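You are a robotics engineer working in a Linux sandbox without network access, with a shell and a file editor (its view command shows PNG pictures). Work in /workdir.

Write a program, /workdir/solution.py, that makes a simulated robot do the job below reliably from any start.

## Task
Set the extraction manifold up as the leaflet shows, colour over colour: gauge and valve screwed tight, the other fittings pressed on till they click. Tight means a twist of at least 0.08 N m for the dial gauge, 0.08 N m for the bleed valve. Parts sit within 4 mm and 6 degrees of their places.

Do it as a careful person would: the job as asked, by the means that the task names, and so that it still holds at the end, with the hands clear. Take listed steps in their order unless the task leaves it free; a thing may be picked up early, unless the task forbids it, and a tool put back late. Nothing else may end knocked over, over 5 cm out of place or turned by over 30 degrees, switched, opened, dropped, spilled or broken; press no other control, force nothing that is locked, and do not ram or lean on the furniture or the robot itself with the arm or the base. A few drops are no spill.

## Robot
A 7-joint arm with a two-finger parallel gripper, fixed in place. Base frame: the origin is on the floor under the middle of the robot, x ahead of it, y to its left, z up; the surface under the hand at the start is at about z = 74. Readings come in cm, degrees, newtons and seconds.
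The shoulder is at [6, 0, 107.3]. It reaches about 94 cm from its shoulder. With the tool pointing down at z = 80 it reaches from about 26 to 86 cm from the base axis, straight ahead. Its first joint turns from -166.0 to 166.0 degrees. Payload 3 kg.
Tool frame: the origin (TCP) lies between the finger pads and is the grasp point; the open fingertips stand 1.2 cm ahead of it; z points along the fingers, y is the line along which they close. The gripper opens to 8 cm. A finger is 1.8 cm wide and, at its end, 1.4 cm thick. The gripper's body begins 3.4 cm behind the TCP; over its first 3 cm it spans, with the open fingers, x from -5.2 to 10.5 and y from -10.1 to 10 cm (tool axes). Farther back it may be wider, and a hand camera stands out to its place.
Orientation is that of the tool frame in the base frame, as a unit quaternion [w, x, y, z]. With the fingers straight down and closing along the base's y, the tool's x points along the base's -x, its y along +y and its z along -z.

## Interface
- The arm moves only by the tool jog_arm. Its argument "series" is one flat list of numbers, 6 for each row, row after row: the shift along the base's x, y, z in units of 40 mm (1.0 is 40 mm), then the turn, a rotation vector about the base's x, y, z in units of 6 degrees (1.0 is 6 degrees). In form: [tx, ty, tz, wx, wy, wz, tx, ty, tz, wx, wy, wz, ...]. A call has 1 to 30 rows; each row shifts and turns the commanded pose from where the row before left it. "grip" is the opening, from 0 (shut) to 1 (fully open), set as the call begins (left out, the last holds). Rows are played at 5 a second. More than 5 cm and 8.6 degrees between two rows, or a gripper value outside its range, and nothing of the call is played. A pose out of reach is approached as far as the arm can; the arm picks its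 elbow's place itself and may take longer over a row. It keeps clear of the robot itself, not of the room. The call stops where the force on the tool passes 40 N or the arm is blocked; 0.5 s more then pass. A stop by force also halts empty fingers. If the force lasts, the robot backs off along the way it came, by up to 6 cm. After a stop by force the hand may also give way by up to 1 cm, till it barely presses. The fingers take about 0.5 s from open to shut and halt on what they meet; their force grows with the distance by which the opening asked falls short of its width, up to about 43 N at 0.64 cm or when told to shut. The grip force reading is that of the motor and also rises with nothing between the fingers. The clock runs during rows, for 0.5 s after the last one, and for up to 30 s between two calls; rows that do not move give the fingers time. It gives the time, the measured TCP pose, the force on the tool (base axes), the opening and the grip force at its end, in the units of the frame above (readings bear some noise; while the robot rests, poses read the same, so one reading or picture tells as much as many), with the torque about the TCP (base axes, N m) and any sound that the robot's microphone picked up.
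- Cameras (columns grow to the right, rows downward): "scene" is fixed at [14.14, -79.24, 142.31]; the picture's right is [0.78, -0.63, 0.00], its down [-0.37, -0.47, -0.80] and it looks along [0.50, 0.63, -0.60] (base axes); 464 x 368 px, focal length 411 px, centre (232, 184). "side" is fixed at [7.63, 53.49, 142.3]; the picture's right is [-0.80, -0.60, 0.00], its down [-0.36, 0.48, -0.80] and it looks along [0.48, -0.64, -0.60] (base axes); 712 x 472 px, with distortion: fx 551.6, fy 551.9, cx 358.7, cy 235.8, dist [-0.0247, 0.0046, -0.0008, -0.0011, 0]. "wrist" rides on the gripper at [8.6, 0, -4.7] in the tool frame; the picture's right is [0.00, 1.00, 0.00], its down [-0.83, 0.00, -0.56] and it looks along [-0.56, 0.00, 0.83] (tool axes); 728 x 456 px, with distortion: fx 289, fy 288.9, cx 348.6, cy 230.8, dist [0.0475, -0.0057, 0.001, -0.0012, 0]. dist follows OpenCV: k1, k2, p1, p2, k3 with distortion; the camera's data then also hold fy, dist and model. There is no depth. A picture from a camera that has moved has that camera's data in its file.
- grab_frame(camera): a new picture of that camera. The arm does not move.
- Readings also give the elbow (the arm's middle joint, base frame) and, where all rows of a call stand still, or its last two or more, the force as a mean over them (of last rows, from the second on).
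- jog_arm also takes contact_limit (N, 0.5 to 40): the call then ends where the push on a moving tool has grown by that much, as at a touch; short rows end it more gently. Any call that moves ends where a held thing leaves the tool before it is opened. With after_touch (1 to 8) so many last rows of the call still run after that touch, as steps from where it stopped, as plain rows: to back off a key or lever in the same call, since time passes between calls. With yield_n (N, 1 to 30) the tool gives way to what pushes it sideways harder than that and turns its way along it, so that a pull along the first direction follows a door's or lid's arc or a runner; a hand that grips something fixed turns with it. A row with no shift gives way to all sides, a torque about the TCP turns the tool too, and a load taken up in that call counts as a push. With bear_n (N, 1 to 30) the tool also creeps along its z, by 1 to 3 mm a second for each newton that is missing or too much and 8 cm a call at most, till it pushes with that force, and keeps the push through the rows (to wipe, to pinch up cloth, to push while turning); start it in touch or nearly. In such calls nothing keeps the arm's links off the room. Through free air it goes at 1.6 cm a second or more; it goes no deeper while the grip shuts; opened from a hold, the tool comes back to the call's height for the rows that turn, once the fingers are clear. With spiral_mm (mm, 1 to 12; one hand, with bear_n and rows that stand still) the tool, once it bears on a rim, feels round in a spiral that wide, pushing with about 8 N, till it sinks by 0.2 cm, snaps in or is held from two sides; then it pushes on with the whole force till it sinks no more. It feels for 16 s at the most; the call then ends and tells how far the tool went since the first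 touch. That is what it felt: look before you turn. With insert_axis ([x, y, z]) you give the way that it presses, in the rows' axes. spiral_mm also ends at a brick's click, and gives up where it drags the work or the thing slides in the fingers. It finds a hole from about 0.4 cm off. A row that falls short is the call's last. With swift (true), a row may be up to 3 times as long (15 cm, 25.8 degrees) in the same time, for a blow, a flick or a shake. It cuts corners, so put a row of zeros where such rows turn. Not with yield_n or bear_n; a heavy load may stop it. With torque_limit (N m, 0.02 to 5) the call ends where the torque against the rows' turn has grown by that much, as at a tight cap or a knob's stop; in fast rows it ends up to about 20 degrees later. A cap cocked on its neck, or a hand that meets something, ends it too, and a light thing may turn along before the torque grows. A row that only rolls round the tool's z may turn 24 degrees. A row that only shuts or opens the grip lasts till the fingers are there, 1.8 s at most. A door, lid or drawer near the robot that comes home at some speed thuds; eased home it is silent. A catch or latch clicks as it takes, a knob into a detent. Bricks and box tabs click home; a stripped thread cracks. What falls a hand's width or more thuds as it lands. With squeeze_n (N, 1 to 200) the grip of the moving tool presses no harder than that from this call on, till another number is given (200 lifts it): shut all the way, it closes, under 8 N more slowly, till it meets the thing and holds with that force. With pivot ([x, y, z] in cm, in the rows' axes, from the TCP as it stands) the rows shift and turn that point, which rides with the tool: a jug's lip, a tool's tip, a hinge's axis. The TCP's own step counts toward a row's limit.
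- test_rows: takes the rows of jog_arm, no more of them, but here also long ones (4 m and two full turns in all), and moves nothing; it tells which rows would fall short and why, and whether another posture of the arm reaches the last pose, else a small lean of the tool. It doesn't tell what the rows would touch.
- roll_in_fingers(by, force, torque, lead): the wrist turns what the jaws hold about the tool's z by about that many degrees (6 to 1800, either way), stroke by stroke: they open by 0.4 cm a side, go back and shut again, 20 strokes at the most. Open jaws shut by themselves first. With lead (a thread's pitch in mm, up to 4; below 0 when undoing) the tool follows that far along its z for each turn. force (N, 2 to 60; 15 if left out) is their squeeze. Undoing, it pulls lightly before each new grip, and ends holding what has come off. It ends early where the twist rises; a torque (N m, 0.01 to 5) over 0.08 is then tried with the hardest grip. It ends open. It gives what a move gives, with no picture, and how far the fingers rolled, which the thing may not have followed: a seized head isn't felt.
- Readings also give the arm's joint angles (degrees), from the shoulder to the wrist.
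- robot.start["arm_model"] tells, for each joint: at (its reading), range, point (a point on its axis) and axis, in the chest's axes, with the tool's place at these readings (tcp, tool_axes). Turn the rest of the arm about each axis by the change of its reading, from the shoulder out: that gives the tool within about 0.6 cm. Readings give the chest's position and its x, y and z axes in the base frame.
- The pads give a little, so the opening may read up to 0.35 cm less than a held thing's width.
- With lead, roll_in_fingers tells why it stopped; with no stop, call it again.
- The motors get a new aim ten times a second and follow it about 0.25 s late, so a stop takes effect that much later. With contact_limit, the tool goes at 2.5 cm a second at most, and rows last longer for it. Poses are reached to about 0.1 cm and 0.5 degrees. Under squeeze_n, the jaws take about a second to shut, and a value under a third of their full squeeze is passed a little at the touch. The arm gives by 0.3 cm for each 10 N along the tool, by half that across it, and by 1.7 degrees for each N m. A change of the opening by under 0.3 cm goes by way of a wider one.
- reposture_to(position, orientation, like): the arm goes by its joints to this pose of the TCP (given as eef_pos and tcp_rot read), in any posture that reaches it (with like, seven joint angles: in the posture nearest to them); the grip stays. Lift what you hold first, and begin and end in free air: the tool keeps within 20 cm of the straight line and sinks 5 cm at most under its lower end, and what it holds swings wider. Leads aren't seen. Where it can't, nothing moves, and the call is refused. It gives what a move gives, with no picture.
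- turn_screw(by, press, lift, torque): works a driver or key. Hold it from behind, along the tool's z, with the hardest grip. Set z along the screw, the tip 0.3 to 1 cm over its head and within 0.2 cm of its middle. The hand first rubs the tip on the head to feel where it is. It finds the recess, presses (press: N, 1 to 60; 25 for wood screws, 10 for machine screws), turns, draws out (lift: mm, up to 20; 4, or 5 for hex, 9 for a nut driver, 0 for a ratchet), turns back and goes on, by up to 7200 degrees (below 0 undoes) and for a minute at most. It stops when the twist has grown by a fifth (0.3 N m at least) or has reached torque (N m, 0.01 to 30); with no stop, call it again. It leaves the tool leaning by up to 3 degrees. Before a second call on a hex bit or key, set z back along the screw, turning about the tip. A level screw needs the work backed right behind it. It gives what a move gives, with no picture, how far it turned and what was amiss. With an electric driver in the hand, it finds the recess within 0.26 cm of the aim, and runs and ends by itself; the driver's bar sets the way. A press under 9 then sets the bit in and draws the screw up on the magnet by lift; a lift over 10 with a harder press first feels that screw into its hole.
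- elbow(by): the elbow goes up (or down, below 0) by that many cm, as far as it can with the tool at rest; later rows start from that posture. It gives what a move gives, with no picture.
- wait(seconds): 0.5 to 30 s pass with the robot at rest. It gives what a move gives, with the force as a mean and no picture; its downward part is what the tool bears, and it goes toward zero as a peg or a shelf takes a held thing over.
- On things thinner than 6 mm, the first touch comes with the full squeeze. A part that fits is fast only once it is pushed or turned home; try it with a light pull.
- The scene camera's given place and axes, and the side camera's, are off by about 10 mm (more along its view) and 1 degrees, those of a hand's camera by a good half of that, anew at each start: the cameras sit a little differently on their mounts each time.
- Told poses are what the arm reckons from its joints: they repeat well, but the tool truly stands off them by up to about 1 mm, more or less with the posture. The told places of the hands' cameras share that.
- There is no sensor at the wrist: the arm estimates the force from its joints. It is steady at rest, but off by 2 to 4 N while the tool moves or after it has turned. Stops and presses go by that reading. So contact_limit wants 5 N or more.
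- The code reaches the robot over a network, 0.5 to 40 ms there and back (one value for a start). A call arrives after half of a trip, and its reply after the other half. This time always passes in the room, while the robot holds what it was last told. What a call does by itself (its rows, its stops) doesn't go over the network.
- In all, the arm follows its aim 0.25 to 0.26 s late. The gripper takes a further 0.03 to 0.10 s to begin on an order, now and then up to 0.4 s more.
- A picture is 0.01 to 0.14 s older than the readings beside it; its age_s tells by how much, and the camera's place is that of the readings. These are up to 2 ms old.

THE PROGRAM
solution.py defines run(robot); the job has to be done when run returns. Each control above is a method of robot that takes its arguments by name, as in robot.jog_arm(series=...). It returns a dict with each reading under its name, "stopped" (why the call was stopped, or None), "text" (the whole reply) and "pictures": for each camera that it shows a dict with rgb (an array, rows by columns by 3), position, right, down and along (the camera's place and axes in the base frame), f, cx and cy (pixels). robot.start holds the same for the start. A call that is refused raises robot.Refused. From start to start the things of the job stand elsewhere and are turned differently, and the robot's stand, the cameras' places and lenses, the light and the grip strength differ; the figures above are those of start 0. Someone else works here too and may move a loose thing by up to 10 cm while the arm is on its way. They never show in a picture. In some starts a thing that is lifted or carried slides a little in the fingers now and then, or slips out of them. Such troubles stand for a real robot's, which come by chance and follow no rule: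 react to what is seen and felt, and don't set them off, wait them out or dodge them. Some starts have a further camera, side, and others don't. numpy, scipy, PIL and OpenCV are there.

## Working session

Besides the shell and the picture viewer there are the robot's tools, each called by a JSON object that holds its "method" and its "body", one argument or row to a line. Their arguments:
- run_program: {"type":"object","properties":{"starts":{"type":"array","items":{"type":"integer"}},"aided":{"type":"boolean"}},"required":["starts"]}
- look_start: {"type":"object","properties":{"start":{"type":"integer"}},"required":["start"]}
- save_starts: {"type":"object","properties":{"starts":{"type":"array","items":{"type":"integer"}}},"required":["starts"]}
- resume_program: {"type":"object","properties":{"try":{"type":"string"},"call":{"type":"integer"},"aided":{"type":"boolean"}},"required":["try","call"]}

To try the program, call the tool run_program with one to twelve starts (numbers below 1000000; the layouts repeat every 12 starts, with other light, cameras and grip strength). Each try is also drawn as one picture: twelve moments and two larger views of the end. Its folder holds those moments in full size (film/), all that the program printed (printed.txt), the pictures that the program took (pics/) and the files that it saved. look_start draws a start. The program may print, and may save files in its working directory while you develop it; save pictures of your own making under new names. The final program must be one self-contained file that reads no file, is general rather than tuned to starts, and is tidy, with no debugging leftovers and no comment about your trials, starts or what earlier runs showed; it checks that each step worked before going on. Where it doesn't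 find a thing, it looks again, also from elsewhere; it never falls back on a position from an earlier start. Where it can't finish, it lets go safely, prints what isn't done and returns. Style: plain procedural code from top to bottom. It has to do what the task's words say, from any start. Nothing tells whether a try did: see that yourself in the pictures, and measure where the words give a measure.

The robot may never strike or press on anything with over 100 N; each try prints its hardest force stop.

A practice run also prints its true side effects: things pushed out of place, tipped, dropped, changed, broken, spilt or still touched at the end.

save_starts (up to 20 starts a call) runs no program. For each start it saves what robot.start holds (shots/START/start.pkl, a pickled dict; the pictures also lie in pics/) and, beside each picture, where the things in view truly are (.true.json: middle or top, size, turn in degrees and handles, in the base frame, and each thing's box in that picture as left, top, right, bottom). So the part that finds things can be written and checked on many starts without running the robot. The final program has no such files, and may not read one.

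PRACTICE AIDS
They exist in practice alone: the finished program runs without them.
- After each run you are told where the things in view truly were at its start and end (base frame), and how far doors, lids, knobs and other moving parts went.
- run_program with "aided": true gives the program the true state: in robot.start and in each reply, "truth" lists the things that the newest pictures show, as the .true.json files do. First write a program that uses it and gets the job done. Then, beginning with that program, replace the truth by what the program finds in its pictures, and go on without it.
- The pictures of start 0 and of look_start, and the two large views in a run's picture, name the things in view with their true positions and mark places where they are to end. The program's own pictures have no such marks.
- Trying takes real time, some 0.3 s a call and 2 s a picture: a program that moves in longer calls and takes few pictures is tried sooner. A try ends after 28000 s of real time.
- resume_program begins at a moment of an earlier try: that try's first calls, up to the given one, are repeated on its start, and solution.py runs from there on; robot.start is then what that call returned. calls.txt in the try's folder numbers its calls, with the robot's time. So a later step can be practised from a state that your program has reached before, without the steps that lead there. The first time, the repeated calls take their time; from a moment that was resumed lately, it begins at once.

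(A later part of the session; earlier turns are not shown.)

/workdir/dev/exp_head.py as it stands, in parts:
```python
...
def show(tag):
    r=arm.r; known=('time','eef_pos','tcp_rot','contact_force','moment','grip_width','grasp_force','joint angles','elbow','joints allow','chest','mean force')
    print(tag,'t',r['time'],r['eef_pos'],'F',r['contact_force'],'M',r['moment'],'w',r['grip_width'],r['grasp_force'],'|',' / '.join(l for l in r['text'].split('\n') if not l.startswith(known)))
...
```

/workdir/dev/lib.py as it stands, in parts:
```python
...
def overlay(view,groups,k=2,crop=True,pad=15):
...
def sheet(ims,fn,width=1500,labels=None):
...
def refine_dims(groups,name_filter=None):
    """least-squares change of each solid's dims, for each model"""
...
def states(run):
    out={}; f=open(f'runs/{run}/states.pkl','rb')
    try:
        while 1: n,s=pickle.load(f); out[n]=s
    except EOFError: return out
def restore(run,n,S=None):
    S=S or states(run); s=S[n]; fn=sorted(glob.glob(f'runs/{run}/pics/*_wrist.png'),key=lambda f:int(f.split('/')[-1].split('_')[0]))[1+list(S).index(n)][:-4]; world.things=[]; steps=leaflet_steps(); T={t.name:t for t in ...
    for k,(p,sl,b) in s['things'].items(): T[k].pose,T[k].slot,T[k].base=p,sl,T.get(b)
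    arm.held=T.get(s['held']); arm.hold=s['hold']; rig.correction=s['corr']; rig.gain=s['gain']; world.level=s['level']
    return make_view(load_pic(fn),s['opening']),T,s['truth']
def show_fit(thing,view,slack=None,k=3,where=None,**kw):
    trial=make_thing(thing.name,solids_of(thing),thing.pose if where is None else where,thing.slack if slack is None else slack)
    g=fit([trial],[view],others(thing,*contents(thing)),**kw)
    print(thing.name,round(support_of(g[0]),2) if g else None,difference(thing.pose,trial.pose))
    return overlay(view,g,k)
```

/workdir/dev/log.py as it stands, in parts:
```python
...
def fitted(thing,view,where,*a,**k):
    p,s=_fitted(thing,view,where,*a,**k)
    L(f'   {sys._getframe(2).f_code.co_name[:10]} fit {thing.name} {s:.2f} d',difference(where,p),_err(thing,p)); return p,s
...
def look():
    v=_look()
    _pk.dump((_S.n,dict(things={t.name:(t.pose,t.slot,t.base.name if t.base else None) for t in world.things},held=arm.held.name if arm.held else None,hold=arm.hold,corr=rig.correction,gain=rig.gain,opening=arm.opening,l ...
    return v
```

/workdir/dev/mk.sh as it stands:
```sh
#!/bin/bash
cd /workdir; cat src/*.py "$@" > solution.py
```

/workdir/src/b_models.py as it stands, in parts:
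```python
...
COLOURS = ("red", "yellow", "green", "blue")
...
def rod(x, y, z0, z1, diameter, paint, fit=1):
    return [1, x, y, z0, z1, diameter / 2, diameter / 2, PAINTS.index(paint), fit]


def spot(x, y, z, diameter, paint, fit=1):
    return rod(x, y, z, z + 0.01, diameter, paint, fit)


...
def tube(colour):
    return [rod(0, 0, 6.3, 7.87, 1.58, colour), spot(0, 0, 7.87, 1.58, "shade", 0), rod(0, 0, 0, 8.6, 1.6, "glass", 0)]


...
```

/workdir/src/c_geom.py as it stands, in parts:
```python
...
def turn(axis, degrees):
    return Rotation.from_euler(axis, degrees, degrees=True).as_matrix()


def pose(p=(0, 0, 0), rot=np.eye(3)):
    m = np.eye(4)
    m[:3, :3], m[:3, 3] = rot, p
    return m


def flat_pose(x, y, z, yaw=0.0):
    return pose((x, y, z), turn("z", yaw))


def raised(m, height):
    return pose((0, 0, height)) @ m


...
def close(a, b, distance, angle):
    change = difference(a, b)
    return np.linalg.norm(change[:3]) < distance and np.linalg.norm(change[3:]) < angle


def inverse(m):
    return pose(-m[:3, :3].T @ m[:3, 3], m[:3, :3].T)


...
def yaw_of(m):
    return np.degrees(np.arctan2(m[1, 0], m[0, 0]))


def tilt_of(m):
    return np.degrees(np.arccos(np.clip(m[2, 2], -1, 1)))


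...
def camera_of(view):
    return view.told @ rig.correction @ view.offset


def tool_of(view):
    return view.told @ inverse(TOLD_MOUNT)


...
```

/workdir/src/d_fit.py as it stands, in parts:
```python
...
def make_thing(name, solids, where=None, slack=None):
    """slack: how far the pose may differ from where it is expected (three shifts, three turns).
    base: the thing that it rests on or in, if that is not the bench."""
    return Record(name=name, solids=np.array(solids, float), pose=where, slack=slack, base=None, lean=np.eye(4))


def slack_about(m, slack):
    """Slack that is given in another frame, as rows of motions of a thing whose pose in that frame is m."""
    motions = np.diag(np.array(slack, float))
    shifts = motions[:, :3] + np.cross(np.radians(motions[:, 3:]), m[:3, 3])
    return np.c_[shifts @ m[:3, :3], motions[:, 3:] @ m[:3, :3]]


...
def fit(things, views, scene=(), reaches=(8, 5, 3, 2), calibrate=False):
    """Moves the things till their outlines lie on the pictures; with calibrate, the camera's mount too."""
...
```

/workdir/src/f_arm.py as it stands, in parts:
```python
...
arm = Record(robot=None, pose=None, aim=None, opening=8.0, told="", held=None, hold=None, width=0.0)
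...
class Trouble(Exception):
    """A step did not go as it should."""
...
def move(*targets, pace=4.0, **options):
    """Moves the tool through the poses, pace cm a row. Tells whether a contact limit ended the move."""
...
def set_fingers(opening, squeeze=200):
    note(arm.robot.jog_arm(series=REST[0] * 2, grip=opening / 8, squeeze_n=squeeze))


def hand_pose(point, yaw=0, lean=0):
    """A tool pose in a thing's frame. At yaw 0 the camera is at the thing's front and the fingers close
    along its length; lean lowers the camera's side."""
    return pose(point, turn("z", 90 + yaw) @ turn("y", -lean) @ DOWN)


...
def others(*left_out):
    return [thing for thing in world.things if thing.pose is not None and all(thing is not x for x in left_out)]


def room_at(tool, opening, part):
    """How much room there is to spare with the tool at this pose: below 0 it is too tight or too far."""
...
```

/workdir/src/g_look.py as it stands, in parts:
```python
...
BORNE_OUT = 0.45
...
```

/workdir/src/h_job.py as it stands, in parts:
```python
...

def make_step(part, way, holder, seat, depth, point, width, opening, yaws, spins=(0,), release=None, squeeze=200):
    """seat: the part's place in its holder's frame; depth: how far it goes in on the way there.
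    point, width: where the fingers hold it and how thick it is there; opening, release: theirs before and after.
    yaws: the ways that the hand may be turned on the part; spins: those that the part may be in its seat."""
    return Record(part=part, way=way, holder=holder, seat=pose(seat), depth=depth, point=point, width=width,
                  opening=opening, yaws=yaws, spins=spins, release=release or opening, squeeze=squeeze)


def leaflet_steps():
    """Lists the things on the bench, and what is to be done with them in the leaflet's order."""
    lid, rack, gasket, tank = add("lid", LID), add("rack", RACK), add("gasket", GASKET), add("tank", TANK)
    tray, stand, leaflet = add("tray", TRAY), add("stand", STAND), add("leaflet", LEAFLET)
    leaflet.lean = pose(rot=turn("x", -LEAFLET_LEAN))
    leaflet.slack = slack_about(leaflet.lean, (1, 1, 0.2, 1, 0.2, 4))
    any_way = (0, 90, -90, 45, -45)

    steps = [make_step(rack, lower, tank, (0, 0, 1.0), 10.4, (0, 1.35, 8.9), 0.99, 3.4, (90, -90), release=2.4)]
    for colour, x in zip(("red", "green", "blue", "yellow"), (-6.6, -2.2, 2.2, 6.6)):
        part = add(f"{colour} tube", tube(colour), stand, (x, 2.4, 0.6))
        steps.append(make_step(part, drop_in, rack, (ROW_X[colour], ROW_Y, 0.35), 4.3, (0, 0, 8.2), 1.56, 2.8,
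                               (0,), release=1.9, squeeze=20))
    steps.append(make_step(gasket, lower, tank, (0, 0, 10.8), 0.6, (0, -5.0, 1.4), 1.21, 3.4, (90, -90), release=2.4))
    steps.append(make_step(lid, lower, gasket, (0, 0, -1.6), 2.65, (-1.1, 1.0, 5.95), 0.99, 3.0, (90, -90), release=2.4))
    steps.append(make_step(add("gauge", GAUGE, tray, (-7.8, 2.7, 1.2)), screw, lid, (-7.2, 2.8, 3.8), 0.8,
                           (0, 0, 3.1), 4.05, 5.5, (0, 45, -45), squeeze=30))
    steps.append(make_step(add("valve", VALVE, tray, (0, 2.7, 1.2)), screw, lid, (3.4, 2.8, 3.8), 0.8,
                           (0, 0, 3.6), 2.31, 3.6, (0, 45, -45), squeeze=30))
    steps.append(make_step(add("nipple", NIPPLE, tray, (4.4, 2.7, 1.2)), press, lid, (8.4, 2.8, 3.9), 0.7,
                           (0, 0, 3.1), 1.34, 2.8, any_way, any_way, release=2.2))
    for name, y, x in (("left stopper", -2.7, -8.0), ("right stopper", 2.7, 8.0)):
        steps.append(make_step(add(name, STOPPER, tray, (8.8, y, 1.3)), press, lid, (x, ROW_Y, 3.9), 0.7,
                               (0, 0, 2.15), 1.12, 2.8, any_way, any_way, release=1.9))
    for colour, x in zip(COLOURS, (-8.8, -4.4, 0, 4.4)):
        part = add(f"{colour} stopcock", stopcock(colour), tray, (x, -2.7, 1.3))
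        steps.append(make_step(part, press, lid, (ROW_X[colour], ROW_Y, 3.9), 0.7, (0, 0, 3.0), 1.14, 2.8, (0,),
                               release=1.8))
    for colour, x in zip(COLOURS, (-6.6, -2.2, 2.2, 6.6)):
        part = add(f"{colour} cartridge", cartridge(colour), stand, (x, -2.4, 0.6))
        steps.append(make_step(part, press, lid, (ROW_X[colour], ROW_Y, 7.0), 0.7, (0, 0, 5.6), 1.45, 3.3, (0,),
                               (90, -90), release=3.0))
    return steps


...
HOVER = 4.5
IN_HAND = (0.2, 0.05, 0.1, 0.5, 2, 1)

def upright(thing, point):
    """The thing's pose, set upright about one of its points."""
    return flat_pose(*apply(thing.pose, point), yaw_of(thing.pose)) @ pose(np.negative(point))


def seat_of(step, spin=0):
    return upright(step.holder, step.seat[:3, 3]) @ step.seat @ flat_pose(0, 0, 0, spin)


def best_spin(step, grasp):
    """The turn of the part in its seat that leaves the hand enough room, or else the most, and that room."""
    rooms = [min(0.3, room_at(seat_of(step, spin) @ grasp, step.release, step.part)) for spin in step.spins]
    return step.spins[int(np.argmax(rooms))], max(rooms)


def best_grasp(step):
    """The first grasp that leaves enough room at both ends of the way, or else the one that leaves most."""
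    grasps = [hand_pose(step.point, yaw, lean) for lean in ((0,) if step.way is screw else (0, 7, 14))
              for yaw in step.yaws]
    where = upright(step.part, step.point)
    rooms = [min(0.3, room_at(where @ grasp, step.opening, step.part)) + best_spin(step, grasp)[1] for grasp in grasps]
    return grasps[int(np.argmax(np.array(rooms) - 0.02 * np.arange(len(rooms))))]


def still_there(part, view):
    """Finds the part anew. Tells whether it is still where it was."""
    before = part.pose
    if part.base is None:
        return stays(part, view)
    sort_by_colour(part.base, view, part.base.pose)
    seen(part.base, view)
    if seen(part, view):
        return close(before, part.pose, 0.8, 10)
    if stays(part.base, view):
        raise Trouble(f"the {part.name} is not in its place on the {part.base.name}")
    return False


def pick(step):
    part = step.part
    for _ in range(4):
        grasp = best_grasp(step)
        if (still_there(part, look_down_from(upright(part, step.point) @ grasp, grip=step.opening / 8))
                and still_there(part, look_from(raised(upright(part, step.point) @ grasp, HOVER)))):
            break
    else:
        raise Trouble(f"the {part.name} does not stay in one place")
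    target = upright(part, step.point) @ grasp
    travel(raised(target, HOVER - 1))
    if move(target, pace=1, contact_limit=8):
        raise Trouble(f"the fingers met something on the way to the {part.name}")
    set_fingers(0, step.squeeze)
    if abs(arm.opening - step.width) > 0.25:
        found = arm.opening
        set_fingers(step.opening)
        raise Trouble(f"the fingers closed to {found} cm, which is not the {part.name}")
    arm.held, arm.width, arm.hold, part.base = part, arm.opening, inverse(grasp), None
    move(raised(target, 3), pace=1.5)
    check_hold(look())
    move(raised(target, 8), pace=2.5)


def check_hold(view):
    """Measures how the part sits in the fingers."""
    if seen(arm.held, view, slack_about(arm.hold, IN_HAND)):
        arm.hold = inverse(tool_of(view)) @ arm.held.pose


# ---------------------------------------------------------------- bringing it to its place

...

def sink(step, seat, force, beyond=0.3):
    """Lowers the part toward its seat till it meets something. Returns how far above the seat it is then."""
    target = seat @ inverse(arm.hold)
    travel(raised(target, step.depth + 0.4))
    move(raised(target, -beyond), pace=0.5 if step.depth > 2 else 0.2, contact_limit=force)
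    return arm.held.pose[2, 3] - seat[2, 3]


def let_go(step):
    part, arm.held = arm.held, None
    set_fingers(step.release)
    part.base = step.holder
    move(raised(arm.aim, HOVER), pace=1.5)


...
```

```bash
cd /workdir && sed -n '/mount red tube/,$p' runs/014_start0/log.txt | cut -c1-170 | head -24; echo; sed -n '/mount red tube/,$p' runs/014_start10/log.txt | grep -v 'fit stand' | cut -c1-170 | head -60; sed -n '105,112p' runs/014_start10/calls.txt
```

```text
[44|70] mount red tube
[44|70]   grasp heading -20 lean 7 room 0.5 (0, 0.3)
[46|72]    still_ther fit stand 0.38 d [ 0.09 -0.15  0.06 -0.05  0.07 -0.14] 
[46|72]    still_ther fit red tube 0.76 d [-0.05 -0.11  0.   -0.21 -0.62 -0.  ] err [-0.05  0.05  0.06] yaw 0.7 tilt 0.6/0
[48|74]    still_ther fit stand 0.34 d [ 0.08 -0.13  0.08 -0.04  0.05 -0.12] 
[48|74]    still_ther fit red tube 0.87 d [-0.04 -0.05  0.02 -0.45  0.32 -0.  ] err [-0.07  0.03  0.07] yaw 0.7 tilt 0.7/0
[53|81]    check_hold fit red tube 0.71 d [-0.01 -0.23  0.08 -1.38  0.01 -0.  ] err [-0.08 -0.02  0.12] yaw 0.6 tilt 1.3/0
[54|82]   picked w 1.56
[57|85]    stays fit rack 0.92 d [-0.04  0.02 -0.05  0.04  0.    0.05] err [-0.04 -0.    0.04] yaw 0.4 tilt 0.6/0
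[59|88]    check_hold fit red tube 0.72 d [-0.02 -0.08 -0.01 -0.18  0.04 -0.02] err [-0.07 -0.11  0.11] yaw 17.5 tilt 0.1/1
[59|88]    stays fit rack 0.86 d [ 0.02  0.    0.02  0.01 -0.03 -0.08] err [-0.02 -0.    0.06] yaw 0.4 tilt 0.7/0
[61|90]    jog_arm stopped in row 4: the force on the tool changed by as much as was asked; the commanded pose now lies on the row's line, as far along as the tool got []
[61|90]   sink 3.87 lateral [-0.02  0.02]
[64|92]    stays fit rack 0.94 d [ 0.05  0.01 -0.02  0.04  0.01  0.04] err [ 0.03 -0.    0.03] yaw 0.4 tilt 0.7/0
[66|93]    check_hold fit red tube 0.84 d [-0.   -0.25  0.04 -1.63  0.01 -0.01] err [-0.08 -0.11  0.15] yaw 17.2 tilt 1.3/0
[66|93]    stays fit rack 0.85 d [-0.02 -0.01  0.03  0.03  0.01 -0.09] err [ 0.02 -0.02  0.06] yaw 0.3 tilt 0.7/0
[68|95]    jog_arm stopped in row 4: the force on the tool changed by as much as was asked; the commanded pose now lies on the row's line, as far along as the tool got []
[68|95]   sink 3.96 lateral [-0.04  0.04]
[71|97]    stays fit rack 0.94 d [-0.    0.02 -0.01  0.03  0.    0.11] err [0.01 0.   0.05] yaw 0.4 tilt 0.8/0
[73|98]    check_hold fit red tube 0.95 d [-0.   -0.19  0.03 -1.14  0.01 -0.01] err [-0.09 -0.07  0.23] yaw 17.6 tilt 1.2/1
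[73|98]    stays fit rack 0.79 d [ 0.    0.    0.02 -0.   -0.01 -0.11] err [0.02 0.   0.08] yaw 0.3 tilt 0.8/0
[75|101]    jog_arm stopped in row 4: the force on the tool changed by as much as was asked; the commanded pose now lies on the row's line, as far along as the tool got [
[75|101]   sink 3.97 lateral [ 0.01 -0.05]
[75|101]  ! mount red tube the red tube could not be put in its place

[42|67] mount red tube
[42|67]   grasp heading -36 lean 7 room 0.5 (0, np.float64(0.2906770380127053))
[44|69]    still_ther fit red tube 0.81 d [-0.21 -0.03 -0.   -0.2  -0.59  0.  ] err [0.01 0.06 0.07] yaw 0.1 tilt 0.5/0
[46|71]    still_ther fit red tube 0.84 d [-0.02 -0.07  0.01 -0.32  0.05 -0.  ] err [-0.    0.01  0.08] yaw 0.0 tilt 0.7/0
[51|78]    check_hold fit red tube 0.80 d [-0.02 -0.29  0.1  -1.71  0.05 -0.02] err [-0.01 -0.07  0.11] yaw 0.2 tilt 1.6/0
[52|79]   picked w 1.55
[55|82]    stays fit rack 0.81 d [ 0.02 -0.02 -0.05  0.06 -0.   -0.13] err [ 0.01  0.03 -0.03] yaw 0.4 tilt 0.3/0
[57|84]    check_hold fit red tube 0.80 d [-0.   -0.03  0.01 -0.06 -0.02  0.  ] err [-0.01 -0.17  0.15] yaw 0.3 tilt 0.1/2
[57|84]    stays fit rack 0.78 d [ 0.04  0.05  0.02  0.02 -0.07 -0.13] err [ 0.04  0.08 -0.01] yaw 0.2 tilt 0.3/0
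[59|87]   sink 0.49 lateral [0.   0.05]
[62|89]    TRUTH red tube [60.8, -4.6, 85.0] -100.0 -> [60.6, -4.6, 79.7] -100.0 0
[62|89]    check_seat fit red tube 0.84 d [ 0.01 -0.01  0.18  0.26  0.37 -0.  ] err [0.02 0.   0.11] yaw 0.2 tilt 0.5/0
[62|89] mount green tube
[62|89]   grasp heading -34 lean 0 room 2.15 (0, 0.3)
[65|93]    still_ther fit green tube 0.75 d [-0.2  -0.03 -0.    0.09 -0.69 -0.  ] err [-0.02  0.06  0.06] yaw 0.0 tilt 0.5/0
[67|95]    still_ther fit green tube 0.83 d [-0.02  0.02  0.01  0.02  0.14 -0.  ] err [-0.04  0.06  0.09] yaw 0.1 tilt 0.3/0
[72|101]    check_hold fit green tube 0.86 d [-0.03 -0.22  0.09 -0.91  0.06 -0.  ] err [-0.   -0.11  0.07] yaw -0.1 tilt 1.0/0
[73|102]   picked w 1.55
[76|105]    stays fit rack 0.76 d [-0.05 -0.01  0.02  0.02  0.04  0.28] err [ 0.   -0.04  0.01] yaw 0.5 tilt 0.3/0
[78|107]    check_hold fit green tube 0.86 d [-0.01 -0.05  0.   -0.31  0.03 -0.01] err [-0.01 -0.07  0.1 ] yaw -0.3 tilt 0.4/1
[78|107]    stays fit rack 0.79 d [0.02 0.02 0.   0.06 0.05 0.11] err [ 0.03 -0.02  0.01] yaw 0.6 tilt 0.4/0
[80|110]   sink 0.46 lateral [-0.05  0.07]
[83|113]    TRUTH green tube [59.6, -10.9, 85.0] -99.0 -> [59.6, -10.9, 79.7] -99.0 0
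[83|113]    check_seat fit green tube 0.54 d [-0.   -0.    0.15  0.2   0.06 -0.  ] err [-0.02 -0.05  0.1 ] yaw -0.4 tilt 0.2/0
[83|113] mount blue tube
[83|113]   grasp heading -38 lean 14 room 0.36 (0, np.float64(-0.16689379281783623))
[85|116]    still_ther fit blue tube 0.91 d [-0.18 -0.08  0.   -0.46 -0.77 -0.  ] err [ 0.02 -0.05  0.1 ] yaw 0.3 tilt 0.8/0
[87|118]    still_ther fit blue tube 0.77 d [-0.01 -0.02  0.02 -0.1   0.13 -0.  ] err [ 0.02 -0.06  0.12] yaw 0.3 tilt 0.9/0
[92|124]    check_hold fit blue tube 0.76 d [-0.03 -0.14  0.04 -0.66  0.06 -0.04] err [ 0.03 -0.11  0.13] yaw 0.1 tilt 0.7/0
[93|126]   picked w 1.55
[96|129]    stays fit rack 0.79 d [ 0.    0.   -0.    0.06 -0.03 -0.11] err [ 0.03 -0.02  0.01] yaw 0.5 tilt 0.4/0
[98|130]    check_hold fit blue tube 0.70 d [-0.   -0.02  0.01  0.05 -0.02  0.01] err [-0.05 -0.21  0.07] yaw 0.3 tilt 0.2/1
[98|130]    stays fit rack 0.67 d [-0.01 -0.01 -0.01  0.09  0.02  0.03] err [ 0.02 -0.04 -0.  ] yaw 0.5 tilt 0.5/0
[100|134]   sink 0.54 lateral [ 0.02 -0.03]
[103|136]    TRUTH blue tube [59.2, -14.1, 85.0] -100.0 -> [59.0, -13.9, 79.7] -100.0 0
[103|136]    check_seat fit blue tube 0.77 d [-0.02 -0.01  0.23  0.31 -0.63 -0.  ] err [0.05 0.02 0.15] yaw 0.5 tilt 0.7/0
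[103|136] mount yellow tube
[103|136]   grasp heading -41 lean 14 room -8.48 (0, np.float64(-0.1902547624433506))
[105|140]    still_ther fit yellow tube 0.70 d [-0.18 -0.03  0.   -0.08 -0.56  0.  ] err [ 0.06 -0.07  0.14] yaw 0.3 tilt 0.4/0
[107|142]    still_ther fit yellow tube 0.76 d [ 0.02 -0.06  0.01 -0.03 -0.11  0.  ] err [ 0.08 -0.13  0.15] yaw 0.3 tilt 0.4/0
[111|147]  ! pick yellow tube the fingers closed to 0.0 cm, which is not the yellow tube
[111|147]   grasp heading -41 lean 14 room -8.83 (0, np.float64(-0.1902547624433506))
[113|148]    still_ther fit yellow tube 0.77 d [ 0.05  0.01 -0.    0.05  0.16  0.  ] err [ 0.07 -0.19  0.21] yaw 0.4 tilt 0.4/0
[115|150]    still_ther fit yellow tube 0.72 d [-0.03 -0.01 -0.01 -0.08 -0.19  0.  ] err [ 0.04 -0.18  0.18] yaw 0.5 tilt 0.5/0
[119|156]  ! pick yellow tube the fingers closed to 0.0 cm, which is not the yellow tube
[119|156]   grasp heading -40 lean 14 room -8.73 (0, np.float64(-0.1902547624433506))
[121|157]    still_ther fit yellow tube 0.77 d [ 0.01  0.   -0.01  0.08  0.2   0.  ] err [ 0.04 -0.2   0.22] yaw 0.5 tilt 0.6/0
[123|159]    still_ther fit yellow tube 0.74 d [-0.   -0.02 -0.01 -0.08 -0.09 -0.  ] err [ 0.06 -0.2   0.2 ] yaw 0.6 tilt 0.6/0
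[127|164]  ! pick yellow tube the fingers closed to 0.0 cm, which is not the yellow tube
[127|164]  ! mount yellow tube the yellow tube could not be put in its place
[128|165] end cpu 25.075604999000003
105 140.0 s grab_frame
106 141.6 s jog_arm
107 141.6 s grab_frame
108 143.3 s jog_arm
109 144.0 s jog_arm
110 145.9 s jog_arm
111 147.0 s jog_arm
112 148.3 s jog_arm
```

```bash
cd /workdir && cat > dev/t1.py <<'EOF'
import sys; sys.path.insert(0,'dev')
from lib import *
ims=[]
for run,n in (('014_start0',53),('014_start0',56),('014_start0',57),('014_start0',59),('014_start10',72)):
    if n not in states(run): continue
    v,T,tr=restore(run,n); t=arm.held; print(tr.get(t.name))
    arm.hold=inverse(hand_pose((0,0,8.2),0,7 if 'start0' in run else 0)); t.pose=tool_of(v)@arm.hold
    trial=make_thing(t.name,t.solids,t.pose,slack_about(arm.hold,(1e-4,)*6))
    g=fit([trial],[v],others(t),(4,2))
    g[0].points=np.vstack([g[0].points,[[0.8*np.cos(a),0.8*np.sin(a),z] for a in np.arange(0,6.28,0.5) for z in (0,8.6)]]); k=26
    g[0].normal=np.vstack([g[0].normal,np.zeros((k,2))]); g[0].found=np.vstack([g[0].found,np.zeros((k,2))]); g[0].trust=np.r_[g[0].trust,np.zeros(k)]
    ims.append(overlay(v,g,3,pad=25))
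sheet(ims,'v/a.png',1500)
EOF
python3 dev/t1.py
```

```text
[{'name': 'red banded tube', 'centre': [85.6, 14.4, 81.9], 'size': [1.6, 1.6, 8.6], 'yaw': -101.0, 'tilt': 0, 'foot_top_z': [77.6, 86.2]}]
[{'name': 'red banded tube', 'centre': [61.6, -4.9, 92.2], 'size': [1.6, 1.6, 8.6], 'yaw': -110.0, 'tilt': 1, 'foot_top_z': [87.9, 96.5]}]
[{'name': 'red banded tube', 'centre': [61.7, -4.9, 85.0], 'size': [1.6, 1.6, 8.6], 'yaw': -127.0, 'tilt': 1, 'foot_top_z': [80.6, 89.3]}]
[{'name': 'green banded tube', 'centre': [83.3, 8.8, 82.0], 'size': [1.6, 1.6, 8.6], 'yaw': -118.0, 'tilt': 0, 'foot_top_z': [77.6, 86.3]}]
```

View /workdir/v/a.png

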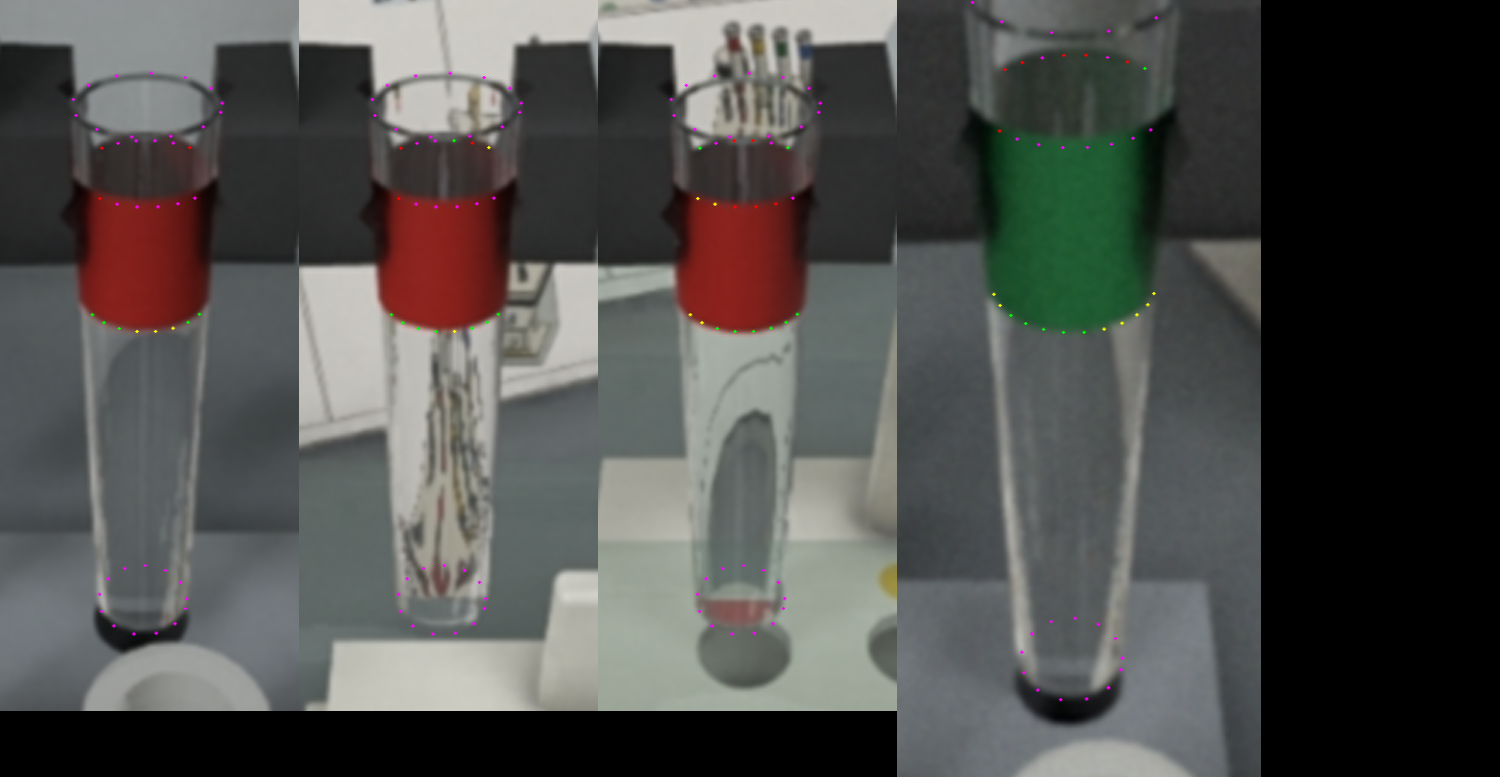

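```bash
cd /workdir && cat > dev/t1.py <<'EOF'
import sys; sys.path.insert(0,'dev')
from lib import *
for mode in ('hand','stand'):
  G=[]
  for run in ('014_start0','014_start10'):
    S=states(run)
    for n,s in S.items():
        if mode=='hand' and s['held'] and 'tube' in s['held']:
            v,T,tr=restore(run,n,S); t=arm.held
            if 'start0' in run and n>58: continue
            lean=round((180-tilt_of(tool_of(v)))/7)*7
            arm.hold=inverse(hand_pose((0,0,8.2),0,lean)); t.pose=tool_of(v)@arm.hold
            trial=make_thing('tube',t.solids,t.pose,slack_about(arm.hold,(1e-4,0.05,1e-4,1e-4,1e-4,1e-4)))
            G+=fit([trial],[v],others(t),(6,5))
        if mode=='stand' and not s['held'] and n>43:
            v,T,tr=restore(run,n,S)
            for c in COLOURS:
                t=T[c+' tube']; q=tr.get(t.name)
                if q and t.base is T['stand'] and np.linalg.norm(camera_of(v)[:3,3]-q[0]['centre'])<22:
                    trial=make_thing('tube',t.solids,flat_pose(*q[0]['centre'][:2],74.6,q[0]['yaw']),(0.03,0.03,1e-4,1e-4,1e-4,1e-4))
                    G+=fit([trial],[v],others(t),(6,5))
  refine_dims(G)
EOF
python3 dev/t1.py
```

```text
tube        0 red     n= 371 ok=0.86 [-0.   -0.01  6.32  7.92  1.59  1.58]  d [-0.   -0.01  0.02  0.05  0.01 -0.  ]  rms 0.27
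tube        0 red     n=1091 ok=0.95 [0.   0.01 6.33 7.93 1.6  1.58]  d [ 0.    0.01  0.03  0.06  0.02 -0.  ]  rms 0.27
```

```bash
cd /workdir && python3 - <<'EOF'
def sub(fn,a,b,cnt=1):
    s=open(fn).read(); assert a in s,(fn,a); open(fn,'w').write(s.replace(a,b,cnt))
sub('src/b_models.py','rod(0, 0, 6.3, 7.87, 1.58, colour), spot(0, 0, 7.87, 1.58, "shade", 0)','rod(0, 0, 6.32, 7.92, 1.6, colour), spot(0, 0, 7.92, 1.6, "shade", 0)')
h='src/h_job.py'
sub(h,'yaws, spins=(0,), release','yaws, ends=None, release')
sub(h,'''    yaws: the ways that the hand may be turned on the part; spins: those that the part may be in its seat."""''','''    yaws: the ways that the hand may be turned on the part; ends, for a round part: those on the holder."""''')
sub(h,'yaws=yaws, spins=spins,','yaws=yaws, ends=ends,')
sub(h,'''    any_way = (0, 90, -90, 45, -45)
''','''    any_way, outward = (0, 90, -90, 45, -45), (0, 20, -20, 40, -40)
''')
sub(h,'''                               (0,), release=1.9, squeeze=20))''','''                               outward, (0,), release=1.9, squeeze=20))''')
sub(h,'4.05, 5.5, (0, 45, -45), squeeze','4.05, 5.5, any_way, outward, squeeze')
sub(h,'2.31, 3.6, (0, 45, -45), squeeze','2.31, 3.6, any_way, outward, squeeze')
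sub(h,'1.45, 3.3, (0,),\n','1.45, 3.3, outward,\n')
s=open(h).read()
a=s.index('def best_spin'); b=s.index('def still_there')
s=s[:a]+'''def best_spin(step, grasp):
    """The turn of the part in its seat that leaves the hand enough room, or else the most, and that room."""
    yaw = np.degrees(np.arctan2(-grasp[1, 1], -grasp[0, 1]))
    spins = [end - yaw for end in step.ends] if step.ends else [0]
    rooms = [min(0.3, room_at(seat_of(step, spin) @ grasp, step.release, step.part)) for spin in spins]
    return spins[int(np.argmax(rooms - 0.02 * np.arange(len(rooms))))], max(rooms)


def best_grasp(step):
    """The plainest grasp that leaves enough room at both ends of the way, or else the one that leaves most."""
    where, options = upright(step.part, step.point), []
    for lean in (0,) if step.way is screw else (0, 7, 14, 21):
        for rank, yaw in enumerate(step.yaws):
            grasp = hand_pose(step.point, yaw, lean)
            room = min(0.3, room_at(where @ grasp, step.opening, step.part)) + best_spin(step, grasp)[1]
            options.append((room - 0.01 * lean - 0.02 * rank, grasp))
    return max(options, key=lambda option: option[0])[1]


'''+s[b:]
s=s.replace('''    if move(target, pace=1, contact_limit=8):
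        raise Trouble(f"the fingers met something on the way to the {part.name}")
''','''    if move(target, pace=1, contact_limit=8) or not close(arm.pose, target, 0.35, 2):
        raise Trouble(f"the fingers did not get round the {part.name}")
''')
a=s.index('def check_hold'); b=s.index('# ---------------------------------------------------------------- bringing')
s=s[:a]+'''def check_hold(step, view):
    """Measures how the part sits in the fingers. On a small part, slight changes are the picture's own error."""
    part = arm.held
    where, support = fitted(part, view, part.pose, slack_about(arm.hold, IN_HAND))
    if support > BORNE_OUT and (step.way is lower or not close(part.pose, where, 0.25, 3)):
        part.pose, arm.hold = where, inverse(tool_of(view)) @ where


'''+s[b:]
s=s.replace('check_hold(look())','check_hold(step, look())').replace('check_hold(view)','check_hold(step, view)')
s=s.replace('IN_HAND = (0.2, 0.05, 0.1, 0.5, 2, 1)','IN_HAND = (0.3, 0.05, 0.2, 0.5, 4, 3)')
a=s.index('def let_go'); b=s.index('    part, arm.held = arm.held, None\n    part.base, part.pose')
s=s[:a]+'''def feel_in(step, seat, force, beyond):
    """Lowers the part into the opening. Where it meets the rim, it tries beside that point, chiefly in the
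    direction in which a part can slide between the fingers. Returns how far above the seat it ends."""
    axes = turn("z", yaw_of(seat @ inverse(arm.hold)))
    pitch = 0.15 if step.way is lower else 0.3
    for shift in ((0, 0), (1, 0), (-1, 0), (0, 0.8), (0, -0.8), (2, 0), (-2, 0)):
        height = sink(step, pose(axes @ (*shift, 0) * pitch) @ seat, force, beyond)
        if height < min(step.depth - 0.25, 0.8):
            return height
    raise Trouble(f"the {step.part.name} does not go into its place")


def let_go(step):
    part, arm.held = arm.held, None
    set_fingers(step.release)
    part.base = step.holder
    move(raised(arm.aim, HOVER), pace=1.5)


def lower(step, seat):
    feel_in(step, seat, 6, 0.3)
    let_go(step)


def drop_in(step, seat):
    """The fingers have no room between the tubes, so the last few mm are left to the tube's weight."""
    feel_in(step, seat, 6, -0.45)
    let_go(step)


def press(step, seat):
    height = feel_in(step, seat, 14, 0.5)
    if "snap" not in arm.told:
        raise Trouble(f"the {step.part.name} did not click, {height:.2f} cm above its seat")
    move(raised(arm.pose, 0.03))
    let_go(step)


def screw(step, seat):
    feel_in(step, seat, 6, 0.3)
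'''+s[b:]
s=s.replace('def sink(step, seat, force, beyond=0.3):','def sink(step, seat, force, beyond):')
open(h,'w').write(s)
EOF
cat > dev/show.sh <<'EOF'
#!/bin/bash
# usage: show.sh run  -> compact log
grep -v -e 'fit stand' -e 'survey fit' -e ' g fit lid' -e 'search_ben fit' /workdir/runs/$1/log.txt | sed -e 's/jog_arm stopped in row [0-9]*: the force on the tool changed.*tool got/touch/' -e 's/np.float64//g' -e 's/  */ /g' | cut -c1-${2:-150}
EOF
chmod +x dev/show.sh; dev/mk.sh dev/log.py
```

```text
(no output)
```

{"method": "run_program", "body": {
  "starts": [0,10],
  "aided": true
}}

```text
start 0: the program ran to its end; ended at 272 s after 212 calls; force stops 0; side effects: spe gasket is still touched; picture: runs/015_start0/film.png
truly, at the start (base frame, cm): manifold tank middle [61.6, -10.0, 79.7], turned -110.0 degrees; collection rack middle [69.9, 18.8, 78.9], turned -88.0 degrees; tank gasket middle [56.4, 15.0, 74.5], turned -99.0 degrees; manifold lid middle [70.5, -36.2, 77.0], turned -108.0 degrees; red banded tube middle [85.6, 14.4, 78.9], turned -101.0 degrees; yellow banded tube middle [87.2, 23.1, 78.9], turned -101.0 degrees; green banded tube middle [84.8, 10.1, 78.9], turned -101.0 degrees; blue banded tube middle [86.4, 18.8, 78.9], turned -101.0 degrees; dial gauge middle [55.3, -33.6, 77.1], turned -113.0 degrees; bleed valve middle [52.3, -40.8, 76.9], turned -113.0 degrees; hose nipple middle [50.6, -44.8, 77.4], turned -113.0 degrees; port stopper middle [43.9, -46.8, 76.5], turned -113.0 degrees; port stopper middle [48.9, -48.9, 76.5], turned -113.0 degrees; red stopcock middle [48.6, -34.5, 77.2], turned -113.0 degrees; yellow stopcock middle [45.2, -42.6, 77.2], turned -113.0 degrees; green stopcock middle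 [50.3, -30.4, 77.2], turned -113.0 degrees
truly, at the end (base frame, cm): manifold tank middle [61.6, -10.0, 79.7], turned -109.0 degrees; collection rack middle [61.7, -10.0, 79.9], turned -109.0 degrees; tank gasket middle [61.7, -10.1, 88.5], turned -110.0 degrees; manifold lid middle [70.5, -36.2, 77.0], turned -108.0 degrees; red banded tube middle [61.4, -4.9, 79.7], turned -109.0 degrees; yellow banded tube middle [60.5, -7.8, 79.7], turned -110.0 degrees; green banded tube middle [59.3, -10.7, 79.7], turned -92.0 degrees; blue banded tube middle [58.3, -13.9, 79.7], turned -109.0 degrees; dial gauge middle [55.3, -33.6, 77.1], turned -113.0 degrees; bleed valve middle [52.3, -40.8, 76.9], turned -113.0 degrees; hose nipple middle [50.6, -44.8, 77.4], turned -113.0 degrees; port stopper middle [43.9, -46.8, 76.5], turned -113.0 degrees; port stopper middle [48.9, -48.9, 76.5], turned -113.0 degrees; red stopcock middle [48.6, -34.5, 77.2], turned -113.0 degrees; yellow stopcock middle [45.2, -42.6, 77.2], turned -113.0 degrees; green stopcock middle [50.3, -30.4, 77.2], turned -113.0 degrees
Once more: the rack slipped out of the fingers.
Once more: the yellow tube is not to be seen in its place.
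Once more: the gasket does not go into its place.
Once more: the gasket does not go into its place.
Once more: the gasket does not go into its place.
Stopped: the gasket could not be put in its place. Not done: gasket, lid, gauge, valve, nipple, left stopper, right stopper, red stopcock, yellow stopcock, green stopcock, blue stopcock, red cartridge, yellow cartridge, green cartridge, blue cartridge.

start 10: the program ran to its end; ended at 270 s after 210 calls; force stops 0; side effects: spe gasket is still touched; picture: runs/015_start10/film.png
truly, at the start (base frame, cm): manifold tank middle [61.6, -9.6, 79.7], turned -100.0 degrees; collection rack middle [69.9, 13.5, 78.9], turned -91.0 degrees; tank gasket middle [53.8, 15.4, 74.5], turned -92.0 degrees; manifold lid middle [70.2, -35.1, 77.0], turned -85.0 degrees; red banded tube middle [85.3, 12.7, 78.9], turned -118.0 degrees; yellow banded tube middle [89.5, 20.5, 78.9], turned -118.0 degrees; green banded tube middle [83.2, 8.8, 78.9], turned -118.0 degrees; blue banded tube middle [87.4, 16.6, 78.9], turned -118.0 degrees; dial gauge middle [43.5, -16.0, 77.1], turned -67.0 degrees; bleed valve middle [46.5, -23.2, 76.9], turned -67.0 degrees; hose nipple middle [48.2, -27.2, 77.4], turned -67.0 degrees; port stopper middle [44.9, -33.4, 76.5], turned -67.0 degrees; port stopper middle [49.9, -31.3, 76.5], turned -67.0 degrees; red stopcock middle [39.5, -21.3, 77.2], turned -67.0 degrees; yellow stopcock middle [42.8, -29.5, 77.2], turned -67.0 degrees; green stopcock middle [37.8, -17.3, 77.2], turned -67.0 degrees
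truly, at the end (base frame, cm): manifold tank middle [61.6, -9.6, 79.7], turned -99.0 degrees; collection rack middle [61.6, -9.5, 79.9], turned -99.0 degrees; tank gasket middle [61.6, -9.3, 88.8], turned -100.0 degrees; manifold lid middle [70.2, -35.1, 77.0], turned -85.0 degrees; red banded tube middle [60.5, -4.5, 79.7], turned -100.0 degrees; yellow banded tube middle [60.0, -7.5, 79.7], turned -140.0 degrees; green banded tube middle [59.4, -10.6, 79.7], turned -97.0 degrees; blue banded tube middle [58.9, -13.9, 79.7], turned -119.0 degrees; dial gauge middle [43.5, -16.0, 77.1], turned -67.0 degrees; bleed valve middle [46.5, -23.2, 76.9], turned -67.0 degrees; hose nipple middle [48.2, -27.2, 77.4], turned -67.0 degrees; port stopper middle [44.9, -33.4, 76.5], turned -67.0 degrees; port stopper middle [49.9, -31.3, 76.5], turned -67.0 degrees; red stopcock middle [39.5, -21.3, 77.2], turned -67.0 degrees; yellow stopcock middle [42.8, -29.5, 77.2], turned -67.0 degrees; green stopcock middle [37.8, -17.3, 77.2], turned -67.0 degrees
Once more: the yellow tube is not to be seen in its place.
Once more: the gasket does not go into its place.
Once more: the gasket does not go into its place.
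Once more: the gasket does not go into its place.
Stopped: the gasket could not be put in its place. Not done: gasket, lid, gauge, valve, nipple, left stopper, right stopper, red stopcock, yellow stopcock, green stopcock, blue stopcock, red cartridge, yellow cartridge, green cartridge, blue cartridge.
```

```bash
cd /workdir && dev/show.sh 015_start0 | sed -n '/mount rack/,/mount red tube/p'; dev/show.sh 015_start0 | sed -n '/mount red tube/,/mount gasket/p' | grep -e check_hold -e sink -e check_seat -e '!' ; dev/show.sh 015_start0 | sed -n '/mount gasket/,$p' | head -34;  dev/show.sh 015_start10 | sed -n '/mount gasket/,$p' | head -22
```

```text
[22|38] mount rack
[22|38] grasp heading 77 lean 0 room 2.9 (0, (0.09726015707348346))
[24|44] stays fit rack 0.99 d [ 0.06 -0.09 0.09 -0.06 -0.02 -0.01] err [-0.02 0.02 0.08] yaw -0.1 tilt 0.0/0
[26|45] stays fit rack 0.93 d [-0. 0.01 -0.05 -0.02 -0.03 0.05] err [-0.03 0.03 0.03] yaw -0.0 tilt 0.1/0
[30|51] ! pick rack the rack slipped out of the fingers
[30|51] grasp heading 77 lean 0 room 5.35 (0, (0.09726015707348346))
[32|52] TRUTH rack [69.9, 18.8, 78.9] -88.0 -> [72.1, 18.3, 78.9] -92.0 0
[32|52] stays fit rack 0.09 d [ 0.38 0.28 -0. 0. 0. -3.41] err [-0.15 -1.92 3.1 ] yaw 0.4 tilt 0.1/0
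[32|52] stays fit rack 0.99 d [-0.12 -0.03 0.09 -0.01 -0.03 1.35] err [-0.04 -0.02 0.07] yaw 0.3 tilt 0.0/0
[32|52] grasp heading 74 lean 0 room 2.33 (0, (0.09726015707348346))
[34|54] stays fit rack 1.00 d [ 0.02 -0.01 -0.02 -0.04 0.04 -0.02] err [-0.02 -0.02 0.06] yaw 0.3 tilt 0.0/0
[36|55] stays fit rack 0.94 d [-0.03 0. 0.01 -0.02 -0.02 0.06] err [-0.05 -0.02 0.07] yaw 0.4 tilt 0.1/0
[41|61] pick fit rack 0.87 d [ 0.05 -0.01 0.06 -0.2 -0.24 0.02] err [-0.07 0.03 0.06] yaw 0.4 tilt 0.2/0
[42|62] picked w 0.99
[45|66] stays fit tank 1.00 d [-0.02 -0.02 0.06 0.02 0.01 0.02] err [-0.01 0.11 0.12] yaw 0.3 tilt 0.1/0
[48|68] bring fit rack 0.90 d [-0. -0.01 -0.01 -0.13 0.09 -0. ] err [ 0. -0.03 0.04] yaw 0.2 tilt 0.2/0
[48|68] bring fit tank 0.00 d [0. 0. 0. 0. 0. 0.] err [-0.01 0.11 0.12] yaw 0.3 tilt 0.1/0
[50|75] touch [] F [1.4, -0.6, 0.7] w 0.99 []
[50|75] sink 0.0 lateral [-0.02 -0.04]
[54|81] TRUTH rack [61.7, -10.0, 91.5] -110.0 -> [61.7, -10.0, 79.9] -110.0 0
[54|81] check_seat fit rack 0.80 d [-0.07 0.05 -0.01 0.43 0.09 0.02] err [-0.04 0.03 0.06] yaw 0.3 tilt 0.4/0
[54|81] mount red tube
[71|103] sink 0.49 lateral [ 0. -0.07]
[74|105] check_seat fit red tube 0.82 d [ 0. -0.01 0.08 0.17 0.14 -0. ] err [-0.06 0.01 0.07] yaw 0.2 tilt 0.2/0
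[91|126] sink 0.49 lateral [ 0.05 -0.03]
[94|129] check_seat fit green tube 0.58 d [ 0.01 -0.01 0.01 0.56 0.37 -0. ] err [-0.03 0.15 0. ] yaw 0.2 tilt 0.7/0
[111|151] sink 0.41 lateral [0. 0.03]
[114|153] check_seat fit blue tube 0.83 d [-0. 0. 0.16 -0.2 -0.01 -0. ] err [-0.06 0.02 0.13] yaw -0.7 tilt 0.2/0
[131|176] sink 0.45 lateral [-0.05 0.02]
[134|178] check_seat fit yellow tube 0.23 d [ 0. 0. 0.08 0.03 0.17 -0. ] err [-0.06 0.05 0.07] yaw 0.3 tilt 0.2/0
[134|178] ! check_seated yellow tube the yellow tube is not to be seen in its place
[134|178] mount gasket
[134|178] grasp heading 64 lean 0 room 0.31 (0, 0.3)
[137|183] stays fit gasket 0.53 d [ 0.04 0.01 -0.03 0.03 -0.07 -0.01] err [-0.04 0.06 0.11] yaw 0.0 tilt 0.1/0
[139|185] stays fit gasket 0.11 d [-0.08 -0.01 -0. -0. -0. -0.02] err [-0.11 0.05 0.11] yaw 0.0 tilt 0.1/0
[139|185] search_bench gasket
[147|199] pick fit gasket 0.65 d [ 0.01 -0.01 0.09 0.23 0.02 -0.22] err [-0.09 0.02 0.06] yaw 0.1 tilt 0.4/0
[148|201] picked w 1.22
[152|205] stays fit rack 0.56 d [ 0.04 -0.01 -0.03 -0.06 0. -0.02] err [-0.07 0.02 0.03] yaw 0.3 tilt 0.7/0
[155|208] bring fit gasket 0.65 d [-0.02 0. -0.01 0.18 -0.01 0.09] err [-0.11 0.03 0.13] yaw 0.4 tilt 0.3/0
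[155|208] bring fit tank 0.00 d [0. 0. 0. 0. 0. 0.] err [-0.01 0.11 0.12] yaw 0.3 tilt 0.1/0
[157|210] touch [] F [-2.0, -1.1, 1.8] w 1.22 []
[157|210] sink 0.66 lateral [-0.03 0.04]
[159|213] touch [] F [-1.6, -0.1, 0.8] w 1.22 []
[159|213] sink 0.55 lateral [ 0.05 -0.02]
[161|215] touch [] F [0.0, 2.2, 1.1] w 1.22 []
[161|215] sink 0.67 lateral [-0.02 0.04]
[163|217] touch [] F [2.1, -1.5, -0.2] w 1.22 []
[163|217] sink 0.68 lateral [-0.04 -0.02]
[165|220] touch [] F [-1.9, 0.6, 1.8] w 1.22 []
[165|220] sink 0.56 lateral [ 0.03 -0.04]
[167|222] touch [] F [-0.1, 1.4, 0.8] w 1.22 []
[167|222] sink 0.65 lateral [0.04 0.02]
[169|225] touch [] F [0.6, 0.5, 1.7] w 1.22 []
[169|225] sink 0.6 lateral [-0.03 0.04]
[173|228] stays fit rack 0.57 d [ 0.01 0.01 0.02 -0.04 -0.04 0.11] err [-0.06 0.03 0.06] yaw 0.4 tilt 0.7/0
[176|231] bring fit gasket 0.74 d [-0.04 0.01 0.1 0.7 -0.13 0.1 ] err [-0.15 -0. 0.1 ] yaw 0.4 tilt 1.0/1
[176|231] bring fit tank 0.00 d [0. 0. 0. 0. 0. 0.] err [-0.01 0.11 0.12] yaw 0.3 tilt 0.1/0
[178|234] touch [] F [-0.3, 0.8, 1.3] w 1.22 []
[178|234] sink 0.58 lateral [-0.01 -0.04]
[180|236] touch [] F [-0.5, 0.5, 0.5] w 1.22 []
[180|236] sink 0.62 lateral [-0.06 0.05]
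[182|239] touch [] F [0.2, -0.3, 0.7] w 1.22 []
[182|239] sink 0.58 lateral [0.07 0.02]
[184|241] touch [] F [-1.1, 0.2, 0.6] w 1.22 []
[127|168] mount gasket
[127|168] grasp heading 70 lean 0 room 0.17 (0, 0.3)
[130|174] stays fit gasket 0.59 d [ 0.04 -0. 0.09 -0.01 -0.03 0.02] err [-0.02 0.07 0.04] yaw -0.1 tilt 0.1/0
[132|175] stays fit gasket 0.59 d [-0.04 0.04 0.02 -0.02 0.01 0.02] err [-0.07 0.11 0.06] yaw -0.1 tilt 0.1/0
[137|181] pick fit gasket 0.87 d [-0.02 -0.01 0.05 0.11 0.26 -0.17] err [-0.02 0.05 -0.01] yaw -0.2 tilt 0.2/0
[138|182] picked w 1.23
[142|187] stays fit rack 0.50 d [ 0. 0.12 -0.08 0.02 0.04 0.21] err [-0.02 0.13 -0.08] yaw 0.4 tilt 0.4/0
[145|189] bring fit gasket 0.87 d [-0.04 -0.01 -0. 0.11 -0.01 0.12] err [-0.13 0.01 0.08] yaw -0.3 tilt 0.3/0
[145|189] bring fit tank 0.00 d [0. 0. 0. 0. 0. 0.] err [0.03 0.03 0.07] yaw 0.5 tilt 0.0/0
[147|192] touch [] F [0.2, -1.9, 1.1] w 1.23 []
[147|192] sink 0.55 lateral [-0.01 -0.01]
[149|194] touch [] F [-2.8, -0.6, 1.9] w 1.23 []
[149|194] sink 0.6 lateral [0.03 0. ]
[151|196] touch [] F [0.2, -1.3, 1.3] w 1.23 []
[151|196] sink 0.58 lateral [-0.03 -0.02]
[153|199] touch [] F [-0.2, -1.2, 2.0] w 1.23 []
[153|199] sink 0.71 lateral [-0.01 0.04]
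[155|201] touch [] F [0.2, 0.5, 1.2] w 1.23 []
[155|201] sink 0.6 lateral [0.02 0.04]
[157|204] touch [] F [0.1, 0.5, 1.6] w 1.23 []
[157|204] sink 0.63 lateral [-0.01 -0.05]
[159|206] touch [] F [0.9, 0.4, 2.6] w 1.23 []
```

```bash
cd /workdir && cat > dev/t1.py <<'EOF'
import sys; sys.path.insert(0,'dev')
from lib import *
ims=[]; S=states('015_start0')
for n,name,k in ((137,'gasket',1.5),(139,'gasket',1),(152,'rack',2),(134,'yellow tube',4)):
    v,T,tr=restore('015_start0',n,S); ims.append(show_fit(T[name],v,k=k))
v,T,tr=restore('015_start0',155,S); ims.append(overlay(v,[],1))
sheet(ims,'v/a.png',1500)
EOF
python3 dev/t1.py
```

```text
gasket 0.53 [ 0.043  0.013 -0.031  0.032 -0.075 -0.01 ]
gasket 0.12 [-0.076 -0.01  -0.001 -0.004 -0.001 -0.015]
rack 0.57 [ 0.042 -0.009 -0.036 -0.055  0.003 -0.011]
yellow tube 0.23 [ 0.008  0.094  0.007 -0.06   0.101 -0.001]
```

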